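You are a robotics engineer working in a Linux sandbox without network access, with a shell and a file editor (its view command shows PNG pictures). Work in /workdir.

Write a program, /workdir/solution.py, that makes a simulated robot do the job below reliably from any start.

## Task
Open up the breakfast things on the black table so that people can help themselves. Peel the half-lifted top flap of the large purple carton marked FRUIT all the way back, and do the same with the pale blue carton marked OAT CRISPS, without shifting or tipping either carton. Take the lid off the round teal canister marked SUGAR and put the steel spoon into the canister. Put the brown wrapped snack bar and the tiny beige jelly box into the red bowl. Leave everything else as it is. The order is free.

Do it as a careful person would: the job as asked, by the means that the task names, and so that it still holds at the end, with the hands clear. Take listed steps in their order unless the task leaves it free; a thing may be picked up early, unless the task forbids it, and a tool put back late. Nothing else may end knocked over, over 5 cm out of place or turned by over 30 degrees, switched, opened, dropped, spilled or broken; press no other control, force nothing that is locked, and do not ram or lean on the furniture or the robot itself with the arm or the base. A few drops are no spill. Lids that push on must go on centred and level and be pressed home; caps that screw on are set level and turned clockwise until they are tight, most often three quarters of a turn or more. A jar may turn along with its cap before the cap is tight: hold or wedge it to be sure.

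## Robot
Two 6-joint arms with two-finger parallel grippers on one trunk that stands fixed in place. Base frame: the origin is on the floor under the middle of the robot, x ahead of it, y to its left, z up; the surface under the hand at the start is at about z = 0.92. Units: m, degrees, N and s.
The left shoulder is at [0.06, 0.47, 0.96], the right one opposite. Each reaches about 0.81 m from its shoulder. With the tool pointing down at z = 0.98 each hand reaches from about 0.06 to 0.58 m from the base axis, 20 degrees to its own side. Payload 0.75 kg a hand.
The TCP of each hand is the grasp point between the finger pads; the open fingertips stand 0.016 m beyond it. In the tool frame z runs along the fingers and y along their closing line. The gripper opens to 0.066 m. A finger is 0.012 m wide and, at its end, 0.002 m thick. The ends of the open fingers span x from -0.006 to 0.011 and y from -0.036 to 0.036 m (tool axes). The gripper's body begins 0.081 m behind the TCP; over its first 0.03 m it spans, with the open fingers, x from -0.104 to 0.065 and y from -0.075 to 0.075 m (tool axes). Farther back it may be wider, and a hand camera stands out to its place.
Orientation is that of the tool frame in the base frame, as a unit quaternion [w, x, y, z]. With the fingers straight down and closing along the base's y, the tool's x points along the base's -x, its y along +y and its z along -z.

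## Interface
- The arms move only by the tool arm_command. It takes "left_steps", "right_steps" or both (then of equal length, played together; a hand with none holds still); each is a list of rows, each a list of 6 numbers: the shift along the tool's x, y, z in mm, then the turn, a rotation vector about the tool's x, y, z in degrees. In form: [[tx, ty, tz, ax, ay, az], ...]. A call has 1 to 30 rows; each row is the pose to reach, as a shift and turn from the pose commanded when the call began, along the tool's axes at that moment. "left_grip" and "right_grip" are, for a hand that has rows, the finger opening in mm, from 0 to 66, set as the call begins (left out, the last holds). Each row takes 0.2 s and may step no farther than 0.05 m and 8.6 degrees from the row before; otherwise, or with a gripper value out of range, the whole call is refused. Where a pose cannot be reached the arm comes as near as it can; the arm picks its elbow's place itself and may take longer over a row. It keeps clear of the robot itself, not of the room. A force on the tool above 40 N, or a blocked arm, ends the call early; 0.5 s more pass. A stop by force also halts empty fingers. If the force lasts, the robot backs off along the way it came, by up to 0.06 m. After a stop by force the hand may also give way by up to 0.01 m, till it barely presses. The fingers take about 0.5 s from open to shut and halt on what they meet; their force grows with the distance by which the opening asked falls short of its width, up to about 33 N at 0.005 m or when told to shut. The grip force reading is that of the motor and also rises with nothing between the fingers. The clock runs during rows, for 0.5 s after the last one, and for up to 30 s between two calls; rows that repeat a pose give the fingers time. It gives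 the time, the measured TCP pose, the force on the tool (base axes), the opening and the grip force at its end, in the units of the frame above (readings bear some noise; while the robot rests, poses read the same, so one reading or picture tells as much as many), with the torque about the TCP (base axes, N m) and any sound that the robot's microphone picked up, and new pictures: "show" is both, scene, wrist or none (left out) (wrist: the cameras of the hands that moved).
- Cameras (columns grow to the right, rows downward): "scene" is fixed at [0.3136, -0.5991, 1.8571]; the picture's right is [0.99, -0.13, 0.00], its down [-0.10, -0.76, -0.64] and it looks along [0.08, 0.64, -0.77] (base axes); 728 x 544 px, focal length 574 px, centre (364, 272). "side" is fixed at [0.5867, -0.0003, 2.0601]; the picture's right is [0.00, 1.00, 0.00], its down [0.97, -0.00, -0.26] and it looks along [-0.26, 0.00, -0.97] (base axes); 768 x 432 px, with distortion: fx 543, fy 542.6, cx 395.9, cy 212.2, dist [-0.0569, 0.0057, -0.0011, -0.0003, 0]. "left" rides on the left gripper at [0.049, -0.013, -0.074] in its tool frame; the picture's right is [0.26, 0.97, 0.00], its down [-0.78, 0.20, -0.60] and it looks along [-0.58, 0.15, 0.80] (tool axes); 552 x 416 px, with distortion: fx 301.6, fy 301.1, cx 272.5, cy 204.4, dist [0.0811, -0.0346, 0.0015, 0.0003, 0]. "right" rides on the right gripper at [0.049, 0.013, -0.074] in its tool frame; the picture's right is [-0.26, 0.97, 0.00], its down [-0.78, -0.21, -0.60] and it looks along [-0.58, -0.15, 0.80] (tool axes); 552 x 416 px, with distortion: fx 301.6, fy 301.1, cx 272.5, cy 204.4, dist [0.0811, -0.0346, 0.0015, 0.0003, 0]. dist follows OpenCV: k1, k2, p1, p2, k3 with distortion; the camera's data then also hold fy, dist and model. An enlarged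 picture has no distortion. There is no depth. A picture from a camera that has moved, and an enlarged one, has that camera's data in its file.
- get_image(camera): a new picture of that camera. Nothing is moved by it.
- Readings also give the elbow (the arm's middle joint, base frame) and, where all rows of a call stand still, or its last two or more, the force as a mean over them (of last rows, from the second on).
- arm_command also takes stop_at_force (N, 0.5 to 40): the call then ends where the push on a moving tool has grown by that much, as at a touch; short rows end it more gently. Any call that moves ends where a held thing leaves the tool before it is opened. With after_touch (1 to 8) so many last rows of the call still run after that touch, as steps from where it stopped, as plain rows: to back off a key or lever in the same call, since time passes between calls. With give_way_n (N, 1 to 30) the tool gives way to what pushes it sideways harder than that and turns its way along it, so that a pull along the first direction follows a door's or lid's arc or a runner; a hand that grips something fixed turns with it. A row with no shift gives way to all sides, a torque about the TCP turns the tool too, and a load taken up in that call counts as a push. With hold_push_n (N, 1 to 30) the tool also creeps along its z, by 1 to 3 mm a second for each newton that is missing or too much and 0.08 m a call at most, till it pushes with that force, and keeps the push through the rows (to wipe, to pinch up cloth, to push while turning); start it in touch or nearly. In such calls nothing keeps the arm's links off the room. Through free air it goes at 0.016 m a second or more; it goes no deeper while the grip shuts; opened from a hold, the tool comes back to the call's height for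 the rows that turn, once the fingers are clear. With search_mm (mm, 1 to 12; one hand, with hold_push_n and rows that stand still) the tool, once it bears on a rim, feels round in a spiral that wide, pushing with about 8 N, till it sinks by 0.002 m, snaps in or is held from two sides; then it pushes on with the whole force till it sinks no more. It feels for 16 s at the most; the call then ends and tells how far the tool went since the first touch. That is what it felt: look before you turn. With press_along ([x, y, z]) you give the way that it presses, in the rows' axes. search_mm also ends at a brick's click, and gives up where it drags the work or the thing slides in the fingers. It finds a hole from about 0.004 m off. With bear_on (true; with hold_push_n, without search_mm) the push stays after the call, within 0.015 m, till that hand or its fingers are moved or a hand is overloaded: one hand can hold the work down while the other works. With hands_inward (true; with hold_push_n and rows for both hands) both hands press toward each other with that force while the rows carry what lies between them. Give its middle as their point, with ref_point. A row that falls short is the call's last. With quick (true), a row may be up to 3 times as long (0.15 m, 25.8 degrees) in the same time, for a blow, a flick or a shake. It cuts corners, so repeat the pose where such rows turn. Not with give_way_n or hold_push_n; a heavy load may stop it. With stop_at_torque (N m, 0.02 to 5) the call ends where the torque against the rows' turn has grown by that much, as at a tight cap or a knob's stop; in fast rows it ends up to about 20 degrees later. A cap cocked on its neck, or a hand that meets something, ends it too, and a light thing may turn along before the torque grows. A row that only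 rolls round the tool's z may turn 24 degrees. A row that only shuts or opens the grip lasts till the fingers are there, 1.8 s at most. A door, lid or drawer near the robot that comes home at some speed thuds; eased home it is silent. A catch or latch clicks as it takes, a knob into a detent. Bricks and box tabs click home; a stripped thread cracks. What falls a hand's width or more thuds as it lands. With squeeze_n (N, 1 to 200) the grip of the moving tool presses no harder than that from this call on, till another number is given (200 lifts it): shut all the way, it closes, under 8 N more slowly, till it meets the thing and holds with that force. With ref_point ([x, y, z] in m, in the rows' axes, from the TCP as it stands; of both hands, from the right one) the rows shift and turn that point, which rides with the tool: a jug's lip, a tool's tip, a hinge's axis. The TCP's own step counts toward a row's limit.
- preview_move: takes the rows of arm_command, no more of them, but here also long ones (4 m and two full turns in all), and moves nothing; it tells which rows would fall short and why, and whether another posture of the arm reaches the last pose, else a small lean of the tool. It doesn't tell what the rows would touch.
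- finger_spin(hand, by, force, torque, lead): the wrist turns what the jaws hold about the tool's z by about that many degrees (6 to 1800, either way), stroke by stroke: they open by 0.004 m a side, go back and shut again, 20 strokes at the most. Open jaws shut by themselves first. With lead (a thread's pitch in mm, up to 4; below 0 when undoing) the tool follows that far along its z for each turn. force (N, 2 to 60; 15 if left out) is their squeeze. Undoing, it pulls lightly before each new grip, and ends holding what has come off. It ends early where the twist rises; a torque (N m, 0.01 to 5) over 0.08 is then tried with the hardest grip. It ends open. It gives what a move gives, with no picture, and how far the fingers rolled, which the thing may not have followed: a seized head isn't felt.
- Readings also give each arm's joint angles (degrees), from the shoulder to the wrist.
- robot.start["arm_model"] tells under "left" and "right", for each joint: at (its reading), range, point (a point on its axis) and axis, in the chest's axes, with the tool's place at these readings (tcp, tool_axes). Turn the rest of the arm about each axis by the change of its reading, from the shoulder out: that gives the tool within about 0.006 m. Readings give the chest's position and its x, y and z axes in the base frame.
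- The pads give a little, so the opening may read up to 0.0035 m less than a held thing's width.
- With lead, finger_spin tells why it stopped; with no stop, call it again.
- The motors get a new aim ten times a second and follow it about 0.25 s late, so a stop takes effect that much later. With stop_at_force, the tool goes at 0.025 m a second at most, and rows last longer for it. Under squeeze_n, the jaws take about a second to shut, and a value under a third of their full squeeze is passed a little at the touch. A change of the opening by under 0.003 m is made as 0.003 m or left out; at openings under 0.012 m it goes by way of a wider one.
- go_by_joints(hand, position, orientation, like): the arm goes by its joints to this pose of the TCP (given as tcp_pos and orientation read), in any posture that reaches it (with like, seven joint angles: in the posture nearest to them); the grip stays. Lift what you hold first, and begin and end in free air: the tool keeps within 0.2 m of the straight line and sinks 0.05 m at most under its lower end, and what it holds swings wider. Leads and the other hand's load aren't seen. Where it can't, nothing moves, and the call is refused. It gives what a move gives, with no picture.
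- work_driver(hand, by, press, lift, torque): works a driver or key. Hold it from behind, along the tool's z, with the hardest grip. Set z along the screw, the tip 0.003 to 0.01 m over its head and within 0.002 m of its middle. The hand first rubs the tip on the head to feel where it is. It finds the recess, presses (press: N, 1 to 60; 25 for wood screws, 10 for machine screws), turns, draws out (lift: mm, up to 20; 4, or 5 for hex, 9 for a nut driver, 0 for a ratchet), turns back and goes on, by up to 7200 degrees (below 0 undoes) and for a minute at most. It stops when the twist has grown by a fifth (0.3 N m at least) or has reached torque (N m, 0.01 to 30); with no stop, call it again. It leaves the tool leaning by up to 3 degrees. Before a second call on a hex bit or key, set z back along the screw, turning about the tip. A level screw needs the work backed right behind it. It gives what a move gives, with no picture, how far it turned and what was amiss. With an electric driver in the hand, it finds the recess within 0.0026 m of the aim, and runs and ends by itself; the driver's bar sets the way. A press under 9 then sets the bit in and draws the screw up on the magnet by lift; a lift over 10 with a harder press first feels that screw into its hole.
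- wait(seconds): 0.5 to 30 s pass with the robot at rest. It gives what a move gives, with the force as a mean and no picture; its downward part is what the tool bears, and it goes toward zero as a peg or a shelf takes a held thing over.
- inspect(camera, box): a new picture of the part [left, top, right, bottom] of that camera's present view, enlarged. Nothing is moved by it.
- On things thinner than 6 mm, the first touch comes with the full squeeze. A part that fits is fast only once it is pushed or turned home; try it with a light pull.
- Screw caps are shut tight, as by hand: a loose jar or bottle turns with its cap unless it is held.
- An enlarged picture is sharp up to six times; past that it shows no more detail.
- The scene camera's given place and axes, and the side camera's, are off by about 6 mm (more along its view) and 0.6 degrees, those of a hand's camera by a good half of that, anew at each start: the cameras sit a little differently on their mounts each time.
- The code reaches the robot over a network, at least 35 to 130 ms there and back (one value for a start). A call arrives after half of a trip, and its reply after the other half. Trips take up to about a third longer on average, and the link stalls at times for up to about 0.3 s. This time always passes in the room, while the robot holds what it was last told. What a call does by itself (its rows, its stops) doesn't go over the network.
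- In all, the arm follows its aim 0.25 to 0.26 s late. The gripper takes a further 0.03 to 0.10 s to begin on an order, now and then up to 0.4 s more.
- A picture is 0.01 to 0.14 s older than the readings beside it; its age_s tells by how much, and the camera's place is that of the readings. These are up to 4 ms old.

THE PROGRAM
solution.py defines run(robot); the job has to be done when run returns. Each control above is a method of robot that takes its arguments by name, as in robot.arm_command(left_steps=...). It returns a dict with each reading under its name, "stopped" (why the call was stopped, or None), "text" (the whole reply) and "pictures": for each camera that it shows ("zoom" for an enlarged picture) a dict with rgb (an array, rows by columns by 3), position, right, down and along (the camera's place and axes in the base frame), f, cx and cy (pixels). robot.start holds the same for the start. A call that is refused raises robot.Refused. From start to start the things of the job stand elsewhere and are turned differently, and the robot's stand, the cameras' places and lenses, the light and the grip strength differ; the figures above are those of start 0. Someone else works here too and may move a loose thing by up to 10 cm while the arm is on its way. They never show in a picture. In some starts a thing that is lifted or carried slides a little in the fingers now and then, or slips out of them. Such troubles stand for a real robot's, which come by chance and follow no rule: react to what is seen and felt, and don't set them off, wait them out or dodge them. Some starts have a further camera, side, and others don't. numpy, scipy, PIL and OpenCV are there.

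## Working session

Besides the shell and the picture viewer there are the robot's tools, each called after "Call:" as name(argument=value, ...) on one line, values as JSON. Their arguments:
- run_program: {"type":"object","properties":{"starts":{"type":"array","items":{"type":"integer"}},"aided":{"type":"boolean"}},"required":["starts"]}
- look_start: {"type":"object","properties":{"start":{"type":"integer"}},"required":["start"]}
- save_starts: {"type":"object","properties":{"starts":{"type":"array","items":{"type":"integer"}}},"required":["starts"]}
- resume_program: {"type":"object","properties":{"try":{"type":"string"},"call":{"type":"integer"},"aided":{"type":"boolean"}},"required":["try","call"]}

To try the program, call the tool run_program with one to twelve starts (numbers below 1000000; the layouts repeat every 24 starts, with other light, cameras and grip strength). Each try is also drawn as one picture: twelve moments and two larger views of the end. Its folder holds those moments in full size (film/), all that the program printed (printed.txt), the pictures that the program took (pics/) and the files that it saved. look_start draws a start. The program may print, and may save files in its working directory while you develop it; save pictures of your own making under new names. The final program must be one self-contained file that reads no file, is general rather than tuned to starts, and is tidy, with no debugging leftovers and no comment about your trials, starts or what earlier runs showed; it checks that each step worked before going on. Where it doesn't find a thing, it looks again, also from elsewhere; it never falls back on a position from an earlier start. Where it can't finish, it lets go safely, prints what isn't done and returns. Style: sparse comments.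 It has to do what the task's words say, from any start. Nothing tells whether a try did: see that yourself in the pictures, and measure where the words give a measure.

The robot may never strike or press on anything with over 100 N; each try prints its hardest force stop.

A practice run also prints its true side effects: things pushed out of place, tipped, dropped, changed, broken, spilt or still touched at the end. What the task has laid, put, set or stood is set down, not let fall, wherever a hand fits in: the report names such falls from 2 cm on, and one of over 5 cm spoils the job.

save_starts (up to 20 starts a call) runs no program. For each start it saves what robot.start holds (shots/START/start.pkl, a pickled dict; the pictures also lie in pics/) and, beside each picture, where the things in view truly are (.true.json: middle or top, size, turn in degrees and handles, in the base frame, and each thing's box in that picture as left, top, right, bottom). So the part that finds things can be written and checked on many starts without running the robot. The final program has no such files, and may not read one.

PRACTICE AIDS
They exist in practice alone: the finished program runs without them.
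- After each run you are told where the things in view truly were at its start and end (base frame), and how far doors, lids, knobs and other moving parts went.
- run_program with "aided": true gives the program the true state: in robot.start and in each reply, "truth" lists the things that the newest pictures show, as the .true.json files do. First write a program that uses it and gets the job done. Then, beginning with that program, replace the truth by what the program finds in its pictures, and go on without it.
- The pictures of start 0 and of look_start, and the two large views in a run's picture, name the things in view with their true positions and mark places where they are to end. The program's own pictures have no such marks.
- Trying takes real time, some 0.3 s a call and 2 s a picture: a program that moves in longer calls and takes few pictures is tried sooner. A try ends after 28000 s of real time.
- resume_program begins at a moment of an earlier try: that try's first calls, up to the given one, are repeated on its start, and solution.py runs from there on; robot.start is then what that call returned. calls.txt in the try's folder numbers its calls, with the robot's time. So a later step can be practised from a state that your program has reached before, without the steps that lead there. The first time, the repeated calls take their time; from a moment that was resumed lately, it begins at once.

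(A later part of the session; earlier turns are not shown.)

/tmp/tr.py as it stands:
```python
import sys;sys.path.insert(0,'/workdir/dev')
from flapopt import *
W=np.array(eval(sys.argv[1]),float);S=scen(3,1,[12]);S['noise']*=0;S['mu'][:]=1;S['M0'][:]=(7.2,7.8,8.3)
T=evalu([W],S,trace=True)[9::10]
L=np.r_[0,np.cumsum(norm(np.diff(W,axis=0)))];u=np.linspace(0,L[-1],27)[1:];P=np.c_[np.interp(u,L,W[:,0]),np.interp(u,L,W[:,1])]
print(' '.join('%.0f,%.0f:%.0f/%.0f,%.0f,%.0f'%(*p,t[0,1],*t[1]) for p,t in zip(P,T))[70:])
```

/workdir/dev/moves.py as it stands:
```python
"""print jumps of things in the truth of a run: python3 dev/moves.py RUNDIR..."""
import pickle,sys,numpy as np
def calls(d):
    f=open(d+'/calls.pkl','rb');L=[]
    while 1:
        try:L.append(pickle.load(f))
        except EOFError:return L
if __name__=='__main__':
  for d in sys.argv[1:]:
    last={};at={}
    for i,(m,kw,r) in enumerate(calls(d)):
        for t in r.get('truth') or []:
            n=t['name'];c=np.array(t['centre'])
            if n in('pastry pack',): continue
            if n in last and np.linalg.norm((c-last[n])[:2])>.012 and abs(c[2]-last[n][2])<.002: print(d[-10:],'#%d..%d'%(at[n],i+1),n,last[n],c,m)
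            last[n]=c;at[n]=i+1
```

Call:
run_program(starts=[145,146,147,148,149,150,151,152,153,154,155,156])

```text
start 145: the program ran to its end; ended at 422 s after 353 calls; force stops 0; side effects: none; picture: runs/040_start145/film.png
truly, at the start (base frame, m): pastry box flap middle [0.552, 0.216, 1.13], turned to 39.6 degrees (shut 0.0, open 170.0); oat cereal box flap middle [0.552, -0.034, 1.135], turned to 39.8 degrees (shut 0.0, open 170.0); canister middle [0.364, 0.15, 0.987], turned -11.0 degrees; spoon middle [0.357, 0.392, 0.929], turned -130.0 degrees; snack bar middle [0.37, -0.167, 0.931], turned -13.0 degrees; bowl middle [0.357, -0.012, 0.946], turned -86.0 degrees; jelly box middle [0.434, -0.291, 0.945], turned 28.0 degrees; raisin box middle [0.347, -0.688, 0.987], turned 0.0 degrees; can of soup middle [0.478, -0.69, 0.975], turned -70.0 degrees; lid middle [0.364, 0.15, 1.063], turned -11.0 degrees; sponge middle [0.57, -0.395, 0.936]; shortbread box middle [0.583, -0.575, 0.957], turned -87.0 degrees; pastry pack middle [0.561, 0.27, 0.994], turned -90.0 degrees; camera power brick middle [0.595, 0.485, 0.935], turned -90.0 degrees; rice cake box middle [0.365, -0.816, 1.005], turned -96.0 degrees; pastry box middle [0.55, 0.216, 1.015], turned -90.0 degrees
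truly, at the end (base frame, m): pastry box flap middle [0.607, 0.216, 1.117], turned to 170.0 degrees (shut 0.0, open 170.0); oat cereal box flap middle [0.602, -0.034, 1.124], turned to 170.0 degrees (shut 0.0, open 170.0); canister middle [0.364, 0.15, 0.987], turned -10.0 degrees; spoon middle [0.381, 0.136, 1.009], turned 137.0 degrees; snack bar middle [0.358, -0.016, 0.961], turned -121.0 degrees; bowl middle [0.357, -0.012, 0.946], turned -86.0 degrees; jelly box middle [0.332, 0.002, 0.963], turned 59.0 degrees; raisin box middle [0.347, -0.688, 0.987], turned 0.0 degrees; lid middle [0.441, 0.302, 0.942], turned -31.0 degrees; can of soup middle [0.478, -0.69, 0.975], turned -70.0 degrees; pastry pack middle [0.539, 0.27, 0.994], turned -90.0 degrees; sponge middle [0.57, -0.395, 0.936]; shortbread box middle [0.583, -0.575, 0.957], turned -87.0 degrees; pastry pack middle [0.561, 0.27, 0.994], turned -90.0 degrees; camera power brick middle [0.595, 0.485, 0.935], turned -90.0 degrees; rice cake box middle [0.365, -0.816, 1.005], turned -96.0 degrees
truly, parts that move: pastry box flap turns from 0 (shut) to 170 (open) degrees: 39.6 at the start, 39.6 to 170 on the way, 170 at the end; oat cereal box flap turns from 0 (shut) to 170 (open) degrees: 39.8 at the start, 39.8 to 170 on the way, 170 at the end; right table drawer slides from 0 (shut) to 330 (open) mm: 0 at the start, 0 to 0 on the way, 0 at the end; left table drawer slides from 0 (shut) to 330 (open) mm: 0 at the start, 0 to 0 on the way, 0 at the end
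All done.

start 146: the program ran to its end; ended at 429 s after 354 calls; force stops 0; side effects: none; picture: runs/040_start146/film.png
truly, at the start (base frame, m): pastry box flap middle [0.552, 0.214, 1.13], turned to 39.6 degrees (shut 0.0, open 170.0); oat cereal box flap middle [0.552, -0.036, 1.135], turned to 39.8 degrees (shut 0.0, open 170.0); canister middle [0.434, 0.149, 0.987], turned -89.0 degrees; spoon middle [0.444, 0.359, 0.929], turned -91.0 degrees; snack bar middle [0.345, -0.193, 0.931], turned 74.0 degrees; bowl middle [0.376, -0.009, 0.946], turned 172.0 degrees; jelly box middle [0.566, -0.304, 0.945], turned 17.0 degrees; raisin box middle [0.347, -0.688, 0.987], turned 0.0 degrees; can of soup middle [0.478, -0.69, 0.975], turned -70.0 degrees; pastry pack middle [0.539, 0.268, 0.994], turned -90.0 degrees; sponge middle [0.57, -0.395, 0.936]; lid middle [0.434, 0.149, 1.063], turned -89.0 degrees; shortbread box middle [0.583, -0.575, 0.957], turned -87.0 degrees; camera power brick middle [0.595, 0.485, 0.935], turned -90.0 degrees; rice cake box middle [0.365, -0.816, 1.005], turned -96.0 degrees; pastry box middle [0.55, 0.214, 1.015], turned -90.0 degrees
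truly, at the end (base frame, m): pastry box flap middle [0.606, 0.214, 1.119], turned to 167.5 degrees (shut 0.0, open 170.0); oat cereal box flap middle [0.603, -0.036, 1.124], turned to 169.7 degrees (shut 0.0, open 170.0); canister middle [0.434, 0.15, 0.987], turned -89.0 degrees; spoon middle [0.452, 0.134, 1.01], turned 137.0 degrees; snack bar middle [0.382, -0.009, 0.961], turned 59.0 degrees; bowl middle [0.379, -0.011, 0.946], turned 173.0 degrees; jelly box middle [0.353, 0.005, 0.965], turned 58.0 degrees; lid middle [0.359, 0.484, 0.942], turned -50.0 degrees; raisin box middle [0.347, -0.688, 0.987], turned 0.0 degrees; can of soup middle [0.478, -0.69, 0.975], turned -70.0 degrees; pastry pack middle [0.539, 0.268, 0.994], turned -90.0 degrees; sponge middle [0.57, -0.395, 0.936]; shortbread box middle [0.583, -0.575, 0.957], turned -87.0 degrees; pastry pack middle [0.561, 0.268, 0.994], turned -90.0 degrees; camera power brick middle [0.595, 0.485, 0.935], turned -90.0 degrees; rice cake box middle [0.365, -0.816, 1.005], turned -96.0 degrees
truly, parts that move: pastry box flap turns from 0 (shut) to 170 (open) degrees: 39.6 at the start, 39.6 to 167.5 on the way, 167.5 at the end; oat cereal box flap turns from 0 (shut) to 170 (open) degrees: 39.8 at the start, 39.8 to 169.7 on the way, 169.7 at the end; right table drawer slides from 0 (shut) to 330 (open) mm: 0 at the start, 0 to 0 on the way, 0 at the end; left table drawer slides from 0 (shut) to 330 (open) mm: 0 at the start, 0 to 0 on the way, 0 at the end
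All done.

start 147: the program ran to its end; ended at 417 s after 354 calls; force stops 0; side effects: none; picture: runs/040_start147/film.png
truly, at the start (base frame, m): pastry box flap middle [0.552, 0.194, 1.13], turned to 39.6 degrees (shut 0.0, open 170.0); oat cereal box flap middle [0.552, -0.056, 1.135], turned to 39.8 degrees (shut 0.0, open 170.0); canister middle [0.417, 0.153, 0.987], turned 3.0 degrees; spoon middle [0.401, 0.288, 0.929], turned 4.0 degrees; snack bar middle [0.314, -0.204, 0.931], turned -140.0 degrees; bowl middle [0.384, -0.049, 0.946], turned 166.0 degrees; jelly box middle [0.606, -0.251, 0.945], turned 79.0 degrees; sponge middle [0.57, -0.495, 0.936]; lid middle [0.417, 0.153, 1.063], turned 3.0 degrees; raisin box middle [0.347, -0.788, 0.987], turned 0.0 degrees; pastry pack middle [0.539, 0.248, 0.994], turned -90.0 degrees; camera power brick middle [0.595, 0.385, 0.935], turned -90.0 degrees; pastry pack middle [0.561, 0.248, 0.994], turned -90.0 degrees; shortbread box middle [0.583, -0.675, 0.957], turned -87.0 degrees; pastry box middle [0.55, 0.194, 1.015], turned -90.0 degrees; can of soup middle [0.478, -0.79, 0.975], turned -70.0 degrees
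truly, at the end (base frame, m): pastry box flap middle [0.606, 0.194, 1.117], turned to 169.7 degrees (shut 0.0, open 170.0); oat cereal box flap middle [0.602, -0.056, 1.124], turned to 170.0 degrees (shut 0.0, open 170.0); canister middle [0.417, 0.153, 0.987], turned 3.0 degrees; spoon middle [0.433, 0.138, 1.009], turned 131.0 degrees; snack bar middle [0.382, -0.044, 0.962], turned -133.0 degrees; bowl middle [0.383, -0.048, 0.946], turned 165.0 degrees; jelly box middle [0.404, -0.069, 0.962], turned 49.0 degrees; lid middle [0.353, 0.396, 0.942], turned 27.0 degrees; sponge middle [0.57, -0.495, 0.936]; raisin box middle [0.347, -0.788, 0.987], turned 0.0 degrees; pastry pack middle [0.539, 0.248, 0.994], turned -90.0 degrees; pastry pack middle [0.561, 0.248, 0.994], turned -90.0 degrees; camera power brick middle [0.595, 0.385, 0.935], turned -90.0 degrees; pastry box middle [0.55, 0.194, 1.015], turned -90.0 degrees; shortbread box middle [0.583, -0.675, 0.957], turned -87.0 degrees; can of soup middle [0.478, -0.79, 0.975], turned -70.0 degrees
truly, parts that move: pastry box flap turns from 0 (shut) to 170 (open) degrees: 39.6 at the start, 39.6 to 169.7 on the way, 169.7 at the end; oat cereal box flap turns from 0 (shut) to 170 (open) degrees: 39.8 at the start, 39.8 to 170 on the way, 170 at the end; right table drawer slides from 0 (shut) to 330 (open) mm: 0 at the start, 0 to 0 on the way, 0 at the end; left table drawer slides from 0 (shut) to 330 (open) mm: 0 at the start, 0 to 0 on the way, 0 at the end
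All done.

start 148: the program ran to its end; ended at 424 s after 356 calls; force stops 0; side effects: none; picture: runs/040_start148/film.png
truly, at the start (base frame, m): pastry box flap middle [0.552, 0.202, 1.13], turned to 39.6 degrees (shut 0.0, open 170.0); oat cereal box flap middle [0.552, -0.048, 1.135], turned to 39.8 degrees (shut 0.0, open 170.0); canister middle [0.371, 0.13, 0.987], turned -159.0 degrees; spoon middle [0.351, 0.26, 0.929], turned 11.0 degrees; snack bar middle [0.295, -0.18, 0.931], turned 99.0 degrees; bowl middle [0.431, -0.075, 0.946], turned 4.0 degrees; jelly box middle [0.38, -0.25, 0.945], turned -80.0 degrees; sponge middle [0.57, -0.495, 0.936]; pastry pack middle [0.539, 0.256, 0.994], turned -90.0 degrees; lid middle [0.371, 0.13, 1.063], turned -159.0 degrees; raisin box middle [0.347, -0.788, 0.987], turned 0.0 degrees; camera power brick middle [0.595, 0.385, 0.935], turned -90.0 degrees; pastry box middle [0.55, 0.202, 1.015], turned -90.0 degrees; shortbread box middle [0.583, -0.675, 0.957], turned -87.0 degrees; can of soup middle [0.478, -0.79, 0.975], turned -70.0 degrees; right table drawer middle [0.425, -0.58, 0.781], slid to 0.0 (shut 0.0, open 0.33)
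truly, at the end (base frame, m): pastry box flap middle [0.607, 0.202, 1.117], turned to 170.0 degrees (shut 0.0, open 170.0); oat cereal box flap middle [0.604, -0.047, 1.126], turned to 165.8 degrees (shut 0.0, open 170.0); canister middle [0.371, 0.13, 0.987], turned -158.0 degrees; spoon middle [0.387, 0.116, 1.009], turned 134.0 degrees; snack bar middle [0.431, -0.077, 0.961], turned 44.0 degrees; bowl middle [0.431, -0.075, 0.946], turned 4.0 degrees; jelly box middle [0.408, -0.055, 0.964], turned -137.0 degrees; lid middle [0.356, 0.371, 0.942], turned -138.0 degrees; sponge middle [0.57, -0.495, 0.936]; pastry pack middle [0.539, 0.256, 0.994], turned -90.0 degrees; raisin box middle [0.347, -0.788, 0.987], turned 0.0 degrees; pastry pack middle [0.561, 0.256, 0.994], turned -90.0 degrees; camera power brick middle [0.595, 0.385, 0.935], turned -90.0 degrees; pastry box middle [0.55, 0.202, 1.015], turned -90.0 degrees; shortbread box middle [0.583, -0.675, 0.957], turned -87.0 degrees; can of soup middle [0.478, -0.79, 0.975], turned -70.0 degrees
truly, parts that move: pastry box flap turns from 0 (shut) to 170 (open) degrees: 39.6 at the start, 39.6 to 170 on the way, 170 at the end; oat cereal box flap turns from 0 (shut) to 170 (open) degrees: 39.8 at the start, 39.8 to 165.8 on the way, 165.8 at the end; right table drawer slides from 0 (shut) to 330 (open) mm: 0 at the start, 0 to 0 on the way, 0 at the end; left table drawer slides from 0 (shut) to 330 (open) mm: 0 at the start, 0 to 0 on the way, 0 at the end
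Setback: the bar has moved
All done.

start 149: the program ran to its end; ended at 430 s after 357 calls; force stops 0; side effects: none; picture: runs/040_start149/film.png
truly, at the start (base frame, m): pastry box flap middle [0.552, 0.049, 1.13], turned to 39.6 degrees (shut 0.0, open 170.0); oat cereal box flap middle [0.552, -0.201, 1.135], turned to 39.8 degrees (shut 0.0, open 170.0); canister middle [0.43, 0.032, 0.987], turned -65.0 degrees; spoon middle [0.413, 0.188, 0.929], turned -171.0 degrees; snack bar middle [0.366, -0.323, 0.931], turned -177.0 degrees; bowl middle [0.406, -0.2, 0.946], turned -180.0 degrees; jelly box middle [0.388, -0.404, 0.945], turned 47.0 degrees; raisin box middle [0.347, -0.688, 0.987], turned 0.0 degrees; can of soup middle [0.478, -0.69, 0.975], turned -70.0 degrees; sponge middle [0.57, -0.395, 0.936]; shortbread box middle [0.583, -0.575, 0.957], turned -87.0 degrees; camera power brick middle [0.595, 0.485, 0.935], turned -90.0 degrees; rice cake box middle [0.365, -0.816, 1.005], turned -96.0 degrees; oat cereal box middle [0.55, -0.201, 1.019], turned -90.0 degrees; right table drawer middle [0.425, -0.48, 0.781], slid to 0.0 (shut 0.0, open 0.33); camera mains cord middle [0.416, 0.574, 0.761]
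truly, at the end (base frame, m): pastry box flap middle [0.606, 0.049, 1.119], turned to 167.4 degrees (shut 0.0, open 170.0); oat cereal box flap middle [0.602, -0.201, 1.125], turned to 168.9 degrees (shut 0.0, open 170.0); canister middle [0.43, 0.032, 0.987], turned -65.0 degrees; spoon middle [0.449, 0.019, 1.01], turned 132.0 degrees; snack bar middle [0.409, -0.202, 0.962], turned -138.0 degrees; bowl middle [0.406, -0.2, 0.946], turned -179.0 degrees; jelly box middle [0.387, -0.18, 0.957], turned 38.0 degrees; raisin box middle [0.347, -0.688, 0.987], turned 0.0 degrees; lid middle [0.387, 0.301, 0.942], turned -47.0 degrees; can of soup middle [0.478, -0.69, 0.975], turned -70.0 degrees; sponge middle [0.57, -0.395, 0.936]; shortbread box middle [0.583, -0.575, 0.957], turned -87.0 degrees; camera power brick middle [0.595, 0.485, 0.935], turned -90.0 degrees; rice cake box middle [0.365, -0.816, 1.005], turned -96.0 degrees; oat cereal box middle [0.55, -0.201, 1.019], turned -90.0 degrees; right table drawer middle [0.425, -0.48, 0.781], slid to 0.0 (shut 0.0, open 0.33)
truly, parts that move: pastry box flap turns from 0 (shut) to 170 (open) degrees: 39.6 at the start, 39.6 to 167.4 on the way, 167.4 at the end; oat cereal box flap turns from 0 (shut) to 170 (open) degrees: 39.8 at the start, 39.8 to 168.9 on the way, 168.9 at the end; right table drawer slides from 0 (shut) to 330 (open) mm: 0 at the start, 0 to 0 on the way, 0 at the end; left table drawer slides from 0 (shut) to 330 (open) mm: 0 at the start, 0 to 0 on the way, 0 at the end
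All done.

start 150: the program ran to its end; ended at 456 s after 369 calls; force stops 0; side effects: none; picture: runs/040_start150/film.png
truly, at the start (base frame, m): pastry box flap middle [0.602, 0.112, 1.13], turned to 39.6 degrees (shut 0.0, open 170.0); oat cereal box flap middle [0.602, -0.138, 1.135], turned to 39.8 degrees (shut 0.0, open 170.0); canister middle [0.393, 0.056, 0.987], turned -163.0 degrees; spoon middle [0.4, 0.245, 0.929], turned -5.0 degrees; snack bar middle [0.422, -0.39, 0.931], turned -94.0 degrees; bowl middle [0.432, -0.122, 0.946], turned -75.0 degrees; jelly box middle [0.418, -0.27, 0.945], turned 13.0 degrees; raisin box middle [0.397, -0.688, 0.987], turned 0.0 degrees; can of soup middle [0.528, -0.69, 0.975], turned -70.0 degrees; rice cake box middle [0.415, -0.816, 1.005], turned -96.0 degrees; sponge middle [0.62, -0.395, 0.936]; shortbread box middle [0.633, -0.575, 0.957], turned -87.0 degrees; camera power brick middle [0.645, 0.485, 0.935], turned -90.0 degrees; right table drawer middle [0.475, -0.48, 0.781], slid to 0.0 (shut 0.0, open 0.33); lid middle [0.393, 0.056, 1.063], turned -163.0 degrees; camera mains cord middle [0.466, 0.574, 0.761]
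truly, at the end (base frame, m): pastry box flap middle [0.656, 0.112, 1.117], turned to 170.0 degrees (shut 0.0, open 170.0); oat cereal box flap middle [0.653, -0.138, 1.124], turned to 170.0 degrees (shut 0.0, open 170.0); canister middle [0.393, 0.056, 0.987], turned -163.0 degrees; spoon middle [0.413, 0.071, 1.009], turned -136.0 degrees; snack bar middle [0.433, -0.125, 0.962], turned -137.0 degrees; bowl middle [0.431, -0.123, 0.946], turned -75.0 degrees; jelly box middle [0.413, -0.1, 0.964], turned 43.0 degrees; raisin box middle [0.397, -0.688, 0.987], turned 0.0 degrees; lid middle [0.539, 0.341, 0.942], turned -124.0 degrees; can of soup middle [0.528, -0.69, 0.975], turned -70.0 degrees; rice cake box middle [0.415, -0.816, 1.005], turned -96.0 degrees; sponge middle [0.62, -0.395, 0.936]; shortbread box middle [0.633, -0.575, 0.957], turned -87.0 degrees; right table drawer middle [0.475, -0.48, 0.781], slid to 0.0 (shut 0.0, open 0.33)
truly, parts that move: pastry box flap turns from 0 (shut) to 170 (open) degrees: 39.6 at the start, 39.6 to 170 on the way, 170 at the end; oat cereal box flap turns from 0 (shut) to 170 (open) degrees: 39.8 at the start, 39.8 to 170 on the way, 170 at the end; right table drawer slides from 0 (shut) to 330 (open) mm: 0 at the start, 0 to 0 on the way, 0 at the end; left table drawer slides from 0 (shut) to 330 (open) mm: 0 at the start, 0 to 0 on the way, 0 at the end
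Setback: the spoon has moved
Setback: the spoon has moved
All done.

start 151: the program ran to its end; ended at 462 s after 369 calls; force stops 0; side effects: none; picture: runs/040_start151/film.png
truly, at the start (base frame, m): pastry box flap middle [0.587, 0.08, 1.13], turned to 39.6 degrees (shut 0.0, open 170.0); oat cereal box flap middle [0.587, -0.17, 1.135], turned to 39.8 degrees (shut 0.0, open 170.0); canister middle [0.346, 0.02, 0.987], turned -109.0 degrees; spoon middle [0.425, 0.13, 0.929], turned 0.0 degrees; snack bar middle [0.339, -0.364, 0.931], turned 74.0 degrees; bowl middle [0.455, -0.159, 0.946], turned 98.0 degrees; jelly box middle [0.461, -0.39, 0.945], turned -2.0 degrees; sponge middle [0.57, -0.495, 0.936]; raisin box middle [0.347, -0.788, 0.987], turned 0.0 degrees; camera power brick middle [0.595, 0.385, 0.935], turned -90.0 degrees; shortbread box middle [0.583, -0.675, 0.957], turned -87.0 degrees; can of soup middle [0.478, -0.79, 0.975], turned -70.0 degrees; right table drawer middle [0.425, -0.58, 0.781], slid to 0.0 (shut 0.0, open 0.33); camera mains cord middle [0.416, 0.474, 0.761]; oat cereal box middle [0.585, -0.17, 1.019], turned -90.0 degrees
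truly, at the end (base frame, m): pastry box flap middle [0.641, 0.08, 1.118], turned to 168.9 degrees (shut 0.0, open 170.0); oat cereal box flap middle [0.638, -0.17, 1.124], turned to 170.0 degrees (shut 0.0, open 170.0); canister middle [0.349, 0.021, 0.987], turned -109.0 degrees; spoon middle [0.368, 0.04, 1.01], turned -130.0 degrees; snack bar middle [0.46, -0.161, 0.962], turned 58.0 degrees; bowl middle [0.457, -0.16, 0.946], turned 97.0 degrees; jelly box middle [0.432, -0.145, 0.962], turned 58.0 degrees; lid middle [0.371, 0.244, 0.942], turned -89.0 degrees; sponge middle [0.57, -0.495, 0.936]; raisin box middle [0.347, -0.788, 0.987], turned 0.0 degrees; camera power brick middle [0.595, 0.385, 0.935], turned -90.0 degrees; shortbread box middle [0.583, -0.675, 0.957], turned -87.0 degrees; can of soup middle [0.478, -0.79, 0.975], turned -70.0 degrees; camera mains cord middle [0.416, 0.474, 0.761]; right table drawer middle [0.425, -0.58, 0.781], slid to 0.0 (shut 0.0, open 0.33); oat cereal box middle [0.586, -0.17, 1.019], turned -90.0 degrees
truly, parts that move: pastry box flap turns from 0 (shut) to 170 (open) degrees: 39.6 at the start, 39.6 to 168.9 on the way, 168.9 at the end; oat cereal box flap turns from 0 (shut) to 170 (open) degrees: 39.8 at the start, 39.8 to 170 on the way, 170 at the end; right table drawer slides from 0 (shut) to 330 (open) mm: 0 at the start, 0 to 0 on the way, 0 at the end; left table drawer slides from 0 (shut) to 330 (open) mm: 0 at the start, 0 to 0 on the way, 0 at the end
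All done.

start 152: the program ran to its end; ended at 463 s after 377 calls; force stops 0; side effects: none; picture: runs/040_start152/film.png
truly, at the start (base frame, m): pastry box flap middle [0.552, 0.064, 1.13], turned to 39.6 degrees (shut 0.0, open 170.0); oat cereal box flap middle [0.552, -0.186, 1.135], turned to 39.8 degrees (shut 0.0, open 170.0); canister middle [0.435, 0.001, 0.987], turned 7.0 degrees; spoon middle [0.353, 0.143, 0.929], turned -179.0 degrees; snack bar middle [0.38, -0.296, 0.931], turned 0.0 degrees; bowl middle [0.352, -0.185, 0.946], turned 7.0 degrees; jelly box middle [0.41, -0.389, 0.945], turned 82.0 degrees; raisin box middle [0.347, -0.688, 0.987], turned 0.0 degrees; can of soup middle [0.478, -0.69, 0.975], turned -70.0 degrees; sponge middle [0.57, -0.395, 0.936]; shortbread box middle [0.583, -0.575, 0.957], turned -87.0 degrees; camera power brick middle [0.595, 0.485, 0.935], turned -90.0 degrees; rice cake box middle [0.365, -0.816, 1.005], turned -96.0 degrees; right table drawer middle [0.425, -0.48, 0.781], slid to 0.0 (shut 0.0, open 0.33); oat cereal box middle [0.55, -0.186, 1.019], turned -90.0 degrees; camera mains cord middle [0.416, 0.574, 0.761]
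truly, at the end (base frame, m): pastry box flap middle [0.607, 0.064, 1.117], turned to 170.0 degrees (shut 0.0, open 170.0); oat cereal box flap middle [0.602, -0.186, 1.124], turned to 170.0 degrees (shut 0.0, open 170.0); canister middle [0.434, 0.001, 0.987], turned 6.0 degrees; spoon middle [0.45, -0.012, 1.008], turned 129.0 degrees; snack bar middle [0.356, -0.183, 0.961], turned -135.0 degrees; bowl middle [0.354, -0.184, 0.946], turned 7.0 degrees; jelly box middle [0.334, -0.161, 0.965], turned -135.0 degrees; raisin box middle [0.347, -0.688, 0.987], turned 0.0 degrees; lid middle [0.357, 0.263, 0.942], turned 27.0 degrees; can of soup middle [0.478, -0.69, 0.975], turned -70.0 degrees; sponge middle [0.57, -0.395, 0.936]; shortbread box middle [0.583, -0.575, 0.957], turned -87.0 degrees; camera power brick middle [0.595, 0.485, 0.935], turned -90.0 degrees; rice cake box middle [0.365, -0.816, 1.005], turned -96.0 degrees; right table drawer middle [0.425, -0.48, 0.781], slid to 0.0 (shut 0.0, open 0.33); oat cereal box middle [0.55, -0.186, 1.019], turned -90.0 degrees
truly, parts that move: pastry box flap turns from 0 (shut) to 170 (open) degrees: 39.6 at the start, 39.6 to 170 on the way, 170 at the end; oat cereal box flap turns from 0 (shut) to 170 (open) degrees: 39.8 at the start, 39.8 to 170 on the way, 170 at the end; right table drawer slides from 0 (shut) to 330 (open) mm: 0 at the start, 0 to 0 on the way, 0 at the end; left table drawer slides from 0 (shut) to 330 (open) mm: 0 at the start, 0 to 0 on the way, 0 at the end
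Setback: the jelly has moved
Setback: the fruit has moved
Setback: the fruit has moved
Setback: neither arm can get at the fruit
Setback: neither arm can get at the fruit
Setback: neither arm can get at the fruit
Not done: flap of the fruit carton.

start 153: the program ran to its end; ended at 509 s after 418 calls; force stops 0; side effects: none; picture: runs/040_start153/film.png
truly, at the start (base frame, m): pastry box flap middle [0.552, 0.171, 1.13], turned to 39.6 degrees (shut 0.0, open 170.0); oat cereal box flap middle [0.552, -0.079, 1.135], turned to 39.8 degrees (shut 0.0, open 170.0); canister middle [0.364, 0.1, 0.987], turned -11.0 degrees; spoon middle [0.41, 0.3, 0.929], turned 143.0 degrees; snack bar middle [0.357, -0.251, 0.931], turned -155.0 degrees; bowl middle [0.409, -0.095, 0.946], turned -7.0 degrees; jelly box middle [0.469, -0.328, 0.945], turned 109.0 degrees; raisin box middle [0.347, -0.588, 0.987], turned 0.0 degrees; can of soup middle [0.478, -0.59, 0.975], turned -70.0 degrees; rice cake box middle [0.365, -0.716, 1.005], turned -96.0 degrees; shortbread box middle [0.583, -0.475, 0.957], turned -87.0 degrees; camera power brick middle [0.595, 0.585, 0.935], turned -90.0 degrees; sponge middle [0.57, -0.295, 0.936]; lid middle [0.364, 0.1, 1.063], turned -11.0 degrees; can of vegetables middle [0.52, -0.725, 0.961], turned -90.0 degrees; pastry pack middle [0.561, 0.225, 0.994], turned -90.0 degrees
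truly, at the end (base frame, m): pastry box flap middle [0.607, 0.171, 1.117], turned to 170.0 degrees (shut 0.0, open 170.0); oat cereal box flap middle [0.603, -0.079, 1.125], turned to 168.9 degrees (shut 0.0, open 170.0); canister middle [0.366, 0.1, 0.987], turned -11.0 degrees; spoon middle [0.383, 0.087, 1.009], turned 129.0 degrees; snack bar middle [0.415, -0.099, 0.963], turned -130.0 degrees; bowl middle [0.409, -0.095, 0.946], turned -7.0 degrees; jelly box middle [0.391, -0.076, 0.959], turned 44.0 degrees; raisin box middle [0.347, -0.588, 0.987], turned 0.0 degrees; can of soup middle [0.478, -0.59, 0.975], turned -70.0 degrees; rice cake box middle [0.365, -0.716, 1.005], turned -96.0 degrees; lid middle [0.492, 0.385, 0.942], turned 29.0 degrees; shortbread box middle [0.583, -0.475, 0.957], turned -87.0 degrees; camera power brick middle [0.595, 0.585, 0.935], turned -90.0 degrees; sponge middle [0.57, -0.295, 0.936]; pastry pack middle [0.561, 0.225, 0.994], turned -90.0 degrees; can of vegetables middle [0.52, -0.725, 0.961], turned -90.0 degrees
truly, parts that move: pastry box flap turns from 0 (shut) to 170 (open) degrees: 39.6 at the start, 39.6 to 170 on the way, 170 at the end; oat cereal box flap turns from 0 (shut) to 170 (open) degrees: 39.8 at the start, 39.8 to 168.9 on the way, 168.9 at the end; right table drawer slides from 0 (shut) to 330 (open) mm: 0 at the start, 0 to 0 on the way, 0 at the end; left table drawer slides from 0 (shut) to 330 (open) mm: 0 at the start, 0 to 0 on the way, 0 at the end
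All done.

start 154: the program ran to its end; ended at 648 s after 497 calls; force stops 0; side effects: none; picture: runs/040_start154/film.png
truly, at the start (base frame, m): pastry box flap middle [0.552, 0.099, 1.13], turned to 39.6 degrees (shut 0.0, open 170.0); oat cereal box flap middle [0.552, -0.151, 1.135], turned to 39.8 degrees (shut 0.0, open 170.0); canister middle [0.362, 0.041, 0.987], turned 130.0 degrees; spoon middle [0.342, 0.276, 0.929], turned 158.0 degrees; snack bar middle [0.378, -0.337, 0.931], turned -118.0 degrees; bowl middle [0.362, -0.144, 0.946], turned 98.0 degrees; jelly box middle [0.6, -0.306, 0.945], turned -18.0 degrees; raisin box middle [0.347, -0.688, 0.987], turned 0.0 degrees; can of soup middle [0.478, -0.69, 0.975], turned -70.0 degrees; sponge middle [0.57, -0.395, 0.936]; shortbread box middle [0.583, -0.575, 0.957], turned -87.0 degrees; camera power brick middle [0.595, 0.485, 0.935], turned -90.0 degrees; rice cake box middle [0.365, -0.816, 1.005], turned -96.0 degrees; right table drawer middle [0.425, -0.48, 0.781], slid to 0.0 (shut 0.0, open 0.33); camera mains cord middle [0.416, 0.574, 0.761]; oat cereal box middle [0.55, -0.151, 1.019], turned -90.0 degrees
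truly, at the end (base frame, m): pastry box flap middle [0.606, 0.099, 1.117], turned to 170.0 degrees (shut 0.0, open 170.0); oat cereal box flap middle [0.602, -0.151, 1.124], turned to 170.0 degrees (shut 0.0, open 170.0); canister middle [0.362, 0.041, 0.987], turned 130.0 degrees; spoon middle [0.354, 0.056, 1.008], turned -30.0 degrees; snack bar middle [0.362, -0.142, 0.964], turned -135.0 degrees; bowl middle [0.362, -0.144, 0.946], turned 98.0 degrees; jelly box middle [0.384, -0.165, 0.966], turned 45.0 degrees; lid middle [0.417, 0.37, 0.942], turned 170.0 degrees; raisin box middle [0.347, -0.688, 0.987], turned 0.0 degrees; can of soup middle [0.478, -0.69, 0.975], turned -70.0 degrees; sponge middle [0.57, -0.395, 0.936]; shortbread box middle [0.583, -0.575, 0.957], turned -87.0 degrees; camera power brick middle [0.595, 0.485, 0.935], turned -90.0 degrees; rice cake box middle [0.365, -0.816, 1.005], turned -96.0 degrees; right table drawer middle [0.425, -0.48, 0.781], slid to 0.0 (shut 0.0, open 0.33); pastry pack middle [0.538, 0.153, 0.994], turned -90.0 degrees
truly, parts that move: pastry box flap turns from 0 (shut) to 170 (open) degrees: 39.6 at the start, 39.6 to 170 on the way, 170 at the end; oat cereal box flap turns from 0 (shut) to 170 (open) degrees: 39.8 at the start, 39.8 to 170 on the way, 170 at the end; right table drawer slides from 0 (shut) to 330 (open) mm: 0 at the start, 0 to 0 on the way, 0 at the end; left table drawer slides from 0 (shut) to 330 (open) mm: 0 at the start, 0 to 0 on the way, 0 at the end
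Setback: the spoon has turned in the fingers
Setback: there is no way to put the spoon down
Setback: the spoon has turned in the fingers
Setback: there is no way to put the spoon down
All done.

start 155: the program ran to its end; ended at 1299 s after 1171 calls; force stops 0; side effects: none; picture: runs/040_start155/film.png
truly, at the start (base frame, m): pastry box flap middle [0.602, 0.112, 1.13], turned to 39.6 degrees (shut 0.0, open 170.0); oat cereal box flap middle [0.602, -0.138, 1.135], turned to 39.8 degrees (shut 0.0, open 170.0); canister middle [0.427, 0.024, 0.987], turned 168.0 degrees; spoon middle [0.408, 0.167, 0.929], turned 24.0 degrees; snack bar middle [0.417, -0.289, 0.931], turned -169.0 degrees; bowl middle [0.416, -0.14, 0.946], turned -175.0 degrees; jelly box middle [0.525, -0.355, 0.945], turned -5.0 degrees; sponge middle [0.62, -0.545, 0.936]; raisin box middle [0.397, -0.838, 0.987], turned 0.0 degrees; camera power brick middle [0.645, 0.335, 0.935], turned -90.0 degrees; camera mains cord middle [0.466, 0.424, 0.761]; right table drawer middle [0.475, -0.63, 0.781], slid to 0.0 (shut 0.0, open 0.33)
truly, at the end (base frame, m): pastry box flap middle [0.657, 0.112, 1.117], turned to 170.0 degrees (shut 0.0, open 170.0); oat cereal box flap middle [0.657, -0.158, 1.124], turned to 170.0 degrees (shut 0.0, open 170.0); canister middle [0.426, 0.023, 0.987], turned 168.0 degrees; spoon middle [0.44, 0.008, 1.01], turned 161.0 degrees; snack bar middle [0.416, -0.142, 0.961], turned -135.0 degrees; bowl middle [0.416, -0.141, 0.946], turned -174.0 degrees; jelly box middle [0.395, -0.119, 0.965], turned 45.0 degrees; lid middle [0.403, 0.282, 0.942], turned -153.0 degrees; sponge middle [0.62, -0.545, 0.936]; raisin box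 middle [0.397, -0.838, 0.987], turned 0.0 degrees; camera mains cord middle [0.466, 0.424, 0.761]; camera power brick middle [0.645, 0.335, 0.935], turned -90.0 degrees; right table drawer middle [0.475, -0.63, 0.781], slid to 0.0 (shut 0.0, open 0.33)
truly, parts that move: pastry box flap turns from 0 (shut) to 170 (open) degrees: 39.6 at the start, 39.6 to 170 on the way, 170 at the end; oat cereal box flap turns from 0 (shut) to 170 (open) degrees: 39.8 at the start, 39.8 to 170 on the way, 170 at the end; right table drawer slides from 0 (shut) to 330 (open) mm: 0 at the start, 0 to 0 on the way, 0 at the end; left table drawer slides from 0 (shut) to 330 (open) mm: 0 at the start, 0 to 0 on the way, 0 at the end
All done.

start 156: the program ran to its end; ended at 430 s after 364 calls; force stops 0; side effects: none; picture: runs/040_start156/film.png
truly, at the start (base frame, m): pastry box flap middle [0.569, 0.13, 1.13], turned to 39.6 degrees (shut 0.0, open 170.0); oat cereal box flap middle [0.569, -0.12, 1.135], turned to 39.8 degrees (shut 0.0, open 170.0); canister middle [0.369, 0.059, 0.987], turned -79.0 degrees; spoon middle [0.379, 0.319, 0.929], turned -115.0 degrees; snack bar middle [0.382, -0.261, 0.931], turned -106.0 degrees; bowl middle [0.381, -0.096, 0.946], turned 94.0 degrees; jelly box middle [0.49, -0.304, 0.945], turned -10.0 degrees; raisin box middle [0.397, -0.738, 0.987], turned 0.0 degrees; sponge middle [0.62, -0.445, 0.936]; can of soup middle [0.528, -0.74, 0.975], turned -70.0 degrees; camera power brick middle [0.645, 0.435, 0.935], turned -90.0 degrees; shortbread box middle [0.633, -0.625, 0.957], turned -87.0 degrees; right table drawer middle [0.475, -0.53, 0.781], slid to 0.0 (shut 0.0, open 0.33); lid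 middle [0.369, 0.059, 1.063], turned -79.0 degrees; pastry pack middle [0.578, 0.184, 0.994], turned -90.0 degrees; camera mains cord middle [0.466, 0.524, 0.761]
truly, at the end (base frame, m): pastry box flap middle [0.623, 0.13, 1.117], turned to 170.0 degrees (shut 0.0, open 170.0); oat cereal box flap middle [0.619, -0.12, 1.125], turned to 168.9 degrees (shut 0.0, open 170.0); canister middle [0.368, 0.058, 0.987], turned -78.0 degrees; spoon middle [0.383, 0.034, 1.012], turned 125.0 degrees; snack bar middle [0.378, -0.092, 0.963], turned -135.0 degrees; bowl middle [0.381, -0.096, 0.946], turned 94.0 degrees; jelly box middle [0.403, -0.116, 0.952], turned 49.0 degrees; lid middle [0.505, 0.328, 0.942], turned -40.0 degrees; raisin box middle [0.397, -0.738, 0.987], turned 0.0 degrees; sponge middle [0.62, -0.445, 0.936]; can of soup middle [0.528, -0.74, 0.975], turned -70.0 degrees; camera power brick middle [0.645, 0.435, 0.935], turned -90.0 degrees; pastry pack middle [0.556, 0.184, 0.994], turned -90.0 degrees; shortbread box middle [0.633, -0.625, 0.957], turned -87.0 degrees; right table drawer middle [0.475, -0.53, 0.781], slid to 0.0 (shut 0.0, open 0.33); pastry pack middle [0.578, 0.184, 0.994], turned -90.0 degrees
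truly, parts that move: pastry box flap turns from 0 (shut) to 170 (open) degrees: 39.6 at the start, 39.6 to 170 on the way, 170 at the end; oat cereal box flap turns from 0 (shut) to 170 (open) degrees: 39.8 at the start, 39.8 to 168.9 on the way, 168.9 at the end; right table drawer slides from 0 (shut) to 330 (open) mm: 0 at the start, 0 to 0 on the way, 0 at the end; left table drawer slides from 0 (shut) to 330 (open) mm: 0 at the start, 0 to 0 on the way, 0 at the end
All done.
```

```bash
cd /workdir && ls runs/040_start155 runs/040_start155/film && cat runs/040_start155/printed.txt && ls runs/040_start155/pics | wc -l && head -30 runs/040_start155/calls.txt && cat dev/pics.py dev/rep.py dev/tr.py | head -120
```

```text
runs/040_start155:
calls.txt
film
film.png
pics
printed.txt
solution.py

runs/040_start155/film:
00_0s.png
01_159s.png
02_414s.png
03_605s.png
04_691s.png
05_804s.png
06_929s.png
07_991s.png
08_1054s.png
09_1115s.png
10_1237s.png
11_1299s.png
All done.
466
1 4.4 s arm_command
2 4.4 s get_image
3 8.7 s arm_command
4 12.9 s arm_command
5 12.9 s get_image
6 17.1 s arm_command
7 17.2 s get_image
8 17.3 s get_image
9 19.6 s arm_command
10 19.6 s get_image
11 22.7 s arm_command
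12 22.7 s get_image
13 24.2 s arm_command
14 24.2 s get_image
15 28.1 s arm_command
16 30.3 s arm_command
17 30.4 s get_image
18 33.4 s arm_command
19 33.5 s get_image
20 34.9 s arm_command
21 35.0 s get_image
22 42.8 s get_image
23 42.9 s get_image
24 47.7 s arm_command
25 47.8 s get_image
26 47.9 s get_image
27 47.9 s get_image
28 49.6 s arm_command
29 51.0 s arm_command
30 52.2 s arm_command
import sys, glob, cv2, numpy as np
run, cols, scale = sys.argv[1], int(sys.argv[2]), float(sys.argv[3])
ims = []
for n in sys.argv[4].split(','):
    p = glob.glob(f'/workdir/runs/{run}/pics/{int(n):03d}_*.png')[0]
    im = cv2.imread(p)
    im = cv2.resize(im, (int(552*scale), int(416*scale)), interpolation=cv2.INTER_AREA)
    cv2.putText(im, n, (4, 16), 0, 0.5, (0, 255, 255), 1)
    ims.append(im)
while len(ims) % cols: ims.append(np.zeros_like(ims[0]))
cv2.imwrite('/workdir/view/m.png', np.vstack([np.hstack(ims[i:i+cols]) for i in range(0, len(ims), cols)]))
"""one line per run: carton sway, flap truth(est), falls at release, moves, setbacks"""
import sys,glob,re,pickle;sys.path.insert(0,'/workdir/dev')
import numpy as np
from moves import calls
N={'fruit':'pastry box flap','oat':'oat cereal box flap'}
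def one(d):
    L=calls(d);txt=open(d+'/dev.txt').read();out=d[5:]
    for k,n in N.items():
        P=np.array([t['pivot']+[t['now']] for m,kw,r in L for t in r.get('truth') or [] if t['name']==n]);D=(P[:,:3]-P[0,:3])*1000
        est=[x for x in re.findall(k+r" \S+ fl(\d+)\((\d+)\)",'\n'.join(l for l in txt.split('\n') if "['%s'] found"%k in l)) if int(x[1])>60]
        out+=' %s sway+%.0f-%.0f end%.0f,%.0f fl%s'%(k[:3],D[:,0].max(),-D[:,0].min(),*D[-1,:2],'>'.join('%s(%s)'%(b,a) for a,b in dict.fromkeys(est)))
    last={};falls=[];prev={'left':66,'right':66}
    for i,(m,kw,r) in enumerate(L):
        T={t['name']:np.array(t['centre']) for t in r.get('truth') or [] if t['name'] in('snack bar','jelly box','lid','spoon','bowl','canister')}
        for h in prev:
            g=kw.get(h+'_grip')
            if g is not None:
                if prev[h]==0 and g>0:
                    tcp=np.array(r[h+'_tcp_pos']);c=[n for n in T if n in last and n not in('bowl','canister') and np.linalg.norm(last[n]-tcp)<.08]
                    if c: n=min(c,key=lambda n:np.linalg.norm(last[n]-tcp));after=[np.array(t['centre']) for _,_,r2 in L[i:i+3] for t in r2.get('truth') or [] if t['name']==n][-1];falls.append('%s%.0f'%(n[:3],1000*(last[n][2]-after[2])))
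                prev[h]=g
        last.update(T)
    pr=[l.replace('Setback: ','').replace('the ','') for l in open(d+'/printed.txt').read().strip().split('\n')]
    return out+' falls '+','.join(falls)+' | '+'; '.join(dict.fromkeys(pr))[:150]
if __name__=='__main__':
    for d in sorted(glob.glob('runs/%s_start*'%sys.argv[1])): print(one(d))
"""python3 dev/tr.py 016_start0 'jelly' A B : calls A..B with the truth of one thing"""
import sys;sys.path.insert(0,'/workdir/dev')
from moves import *
d='/workdir/runs/'+sys.argv[1];L=calls(d);nm=sys.argv[2];a,b=int(sys.argv[3]),int(sys.argv[4])
f=lambda v,k=1000:','.join('%d'%round(x*k) for x in v)
for i in range(a-1,min(b,len(L))):
    m,kw,r=L[i]
    if m!='arm_command': print(i+1,'pic',kw['camera'][:2]) if kw['camera'] in('left','right') else 0;continue
    h='left' if 'left_steps' in kw else 'right'
    T=[t for t in r.get('truth') or [] if t['name'].startswith(nm) and (nm.endswith('flap') or 'flap' not in t['name'])]
    t=T[0] if T else None
    tt='' if not t else ('piv %s a%.0f'%(f(t['pivot']),t['now']) if 'pivot' in t else '%s y%d t%d'%(f(t['centre']),t['yaw'],t.get('tilt',0)))
    print(i+1,'n%d'%len(kw[h+'_steps']),f(r[h+'_tcp_pos']),'F'+f(r[h+'_force'],1),('g%.1f/%s>'%(kw[h+'_grip'],kw.get('squeeze_n','')) if h+'_grip' in kw else '')+'o%.1f f%.1f'%(r[h+'_opening']*1000,r[h+'_grasp_force']),'|',tt,'STOP' if r['stopped'] else '')
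```

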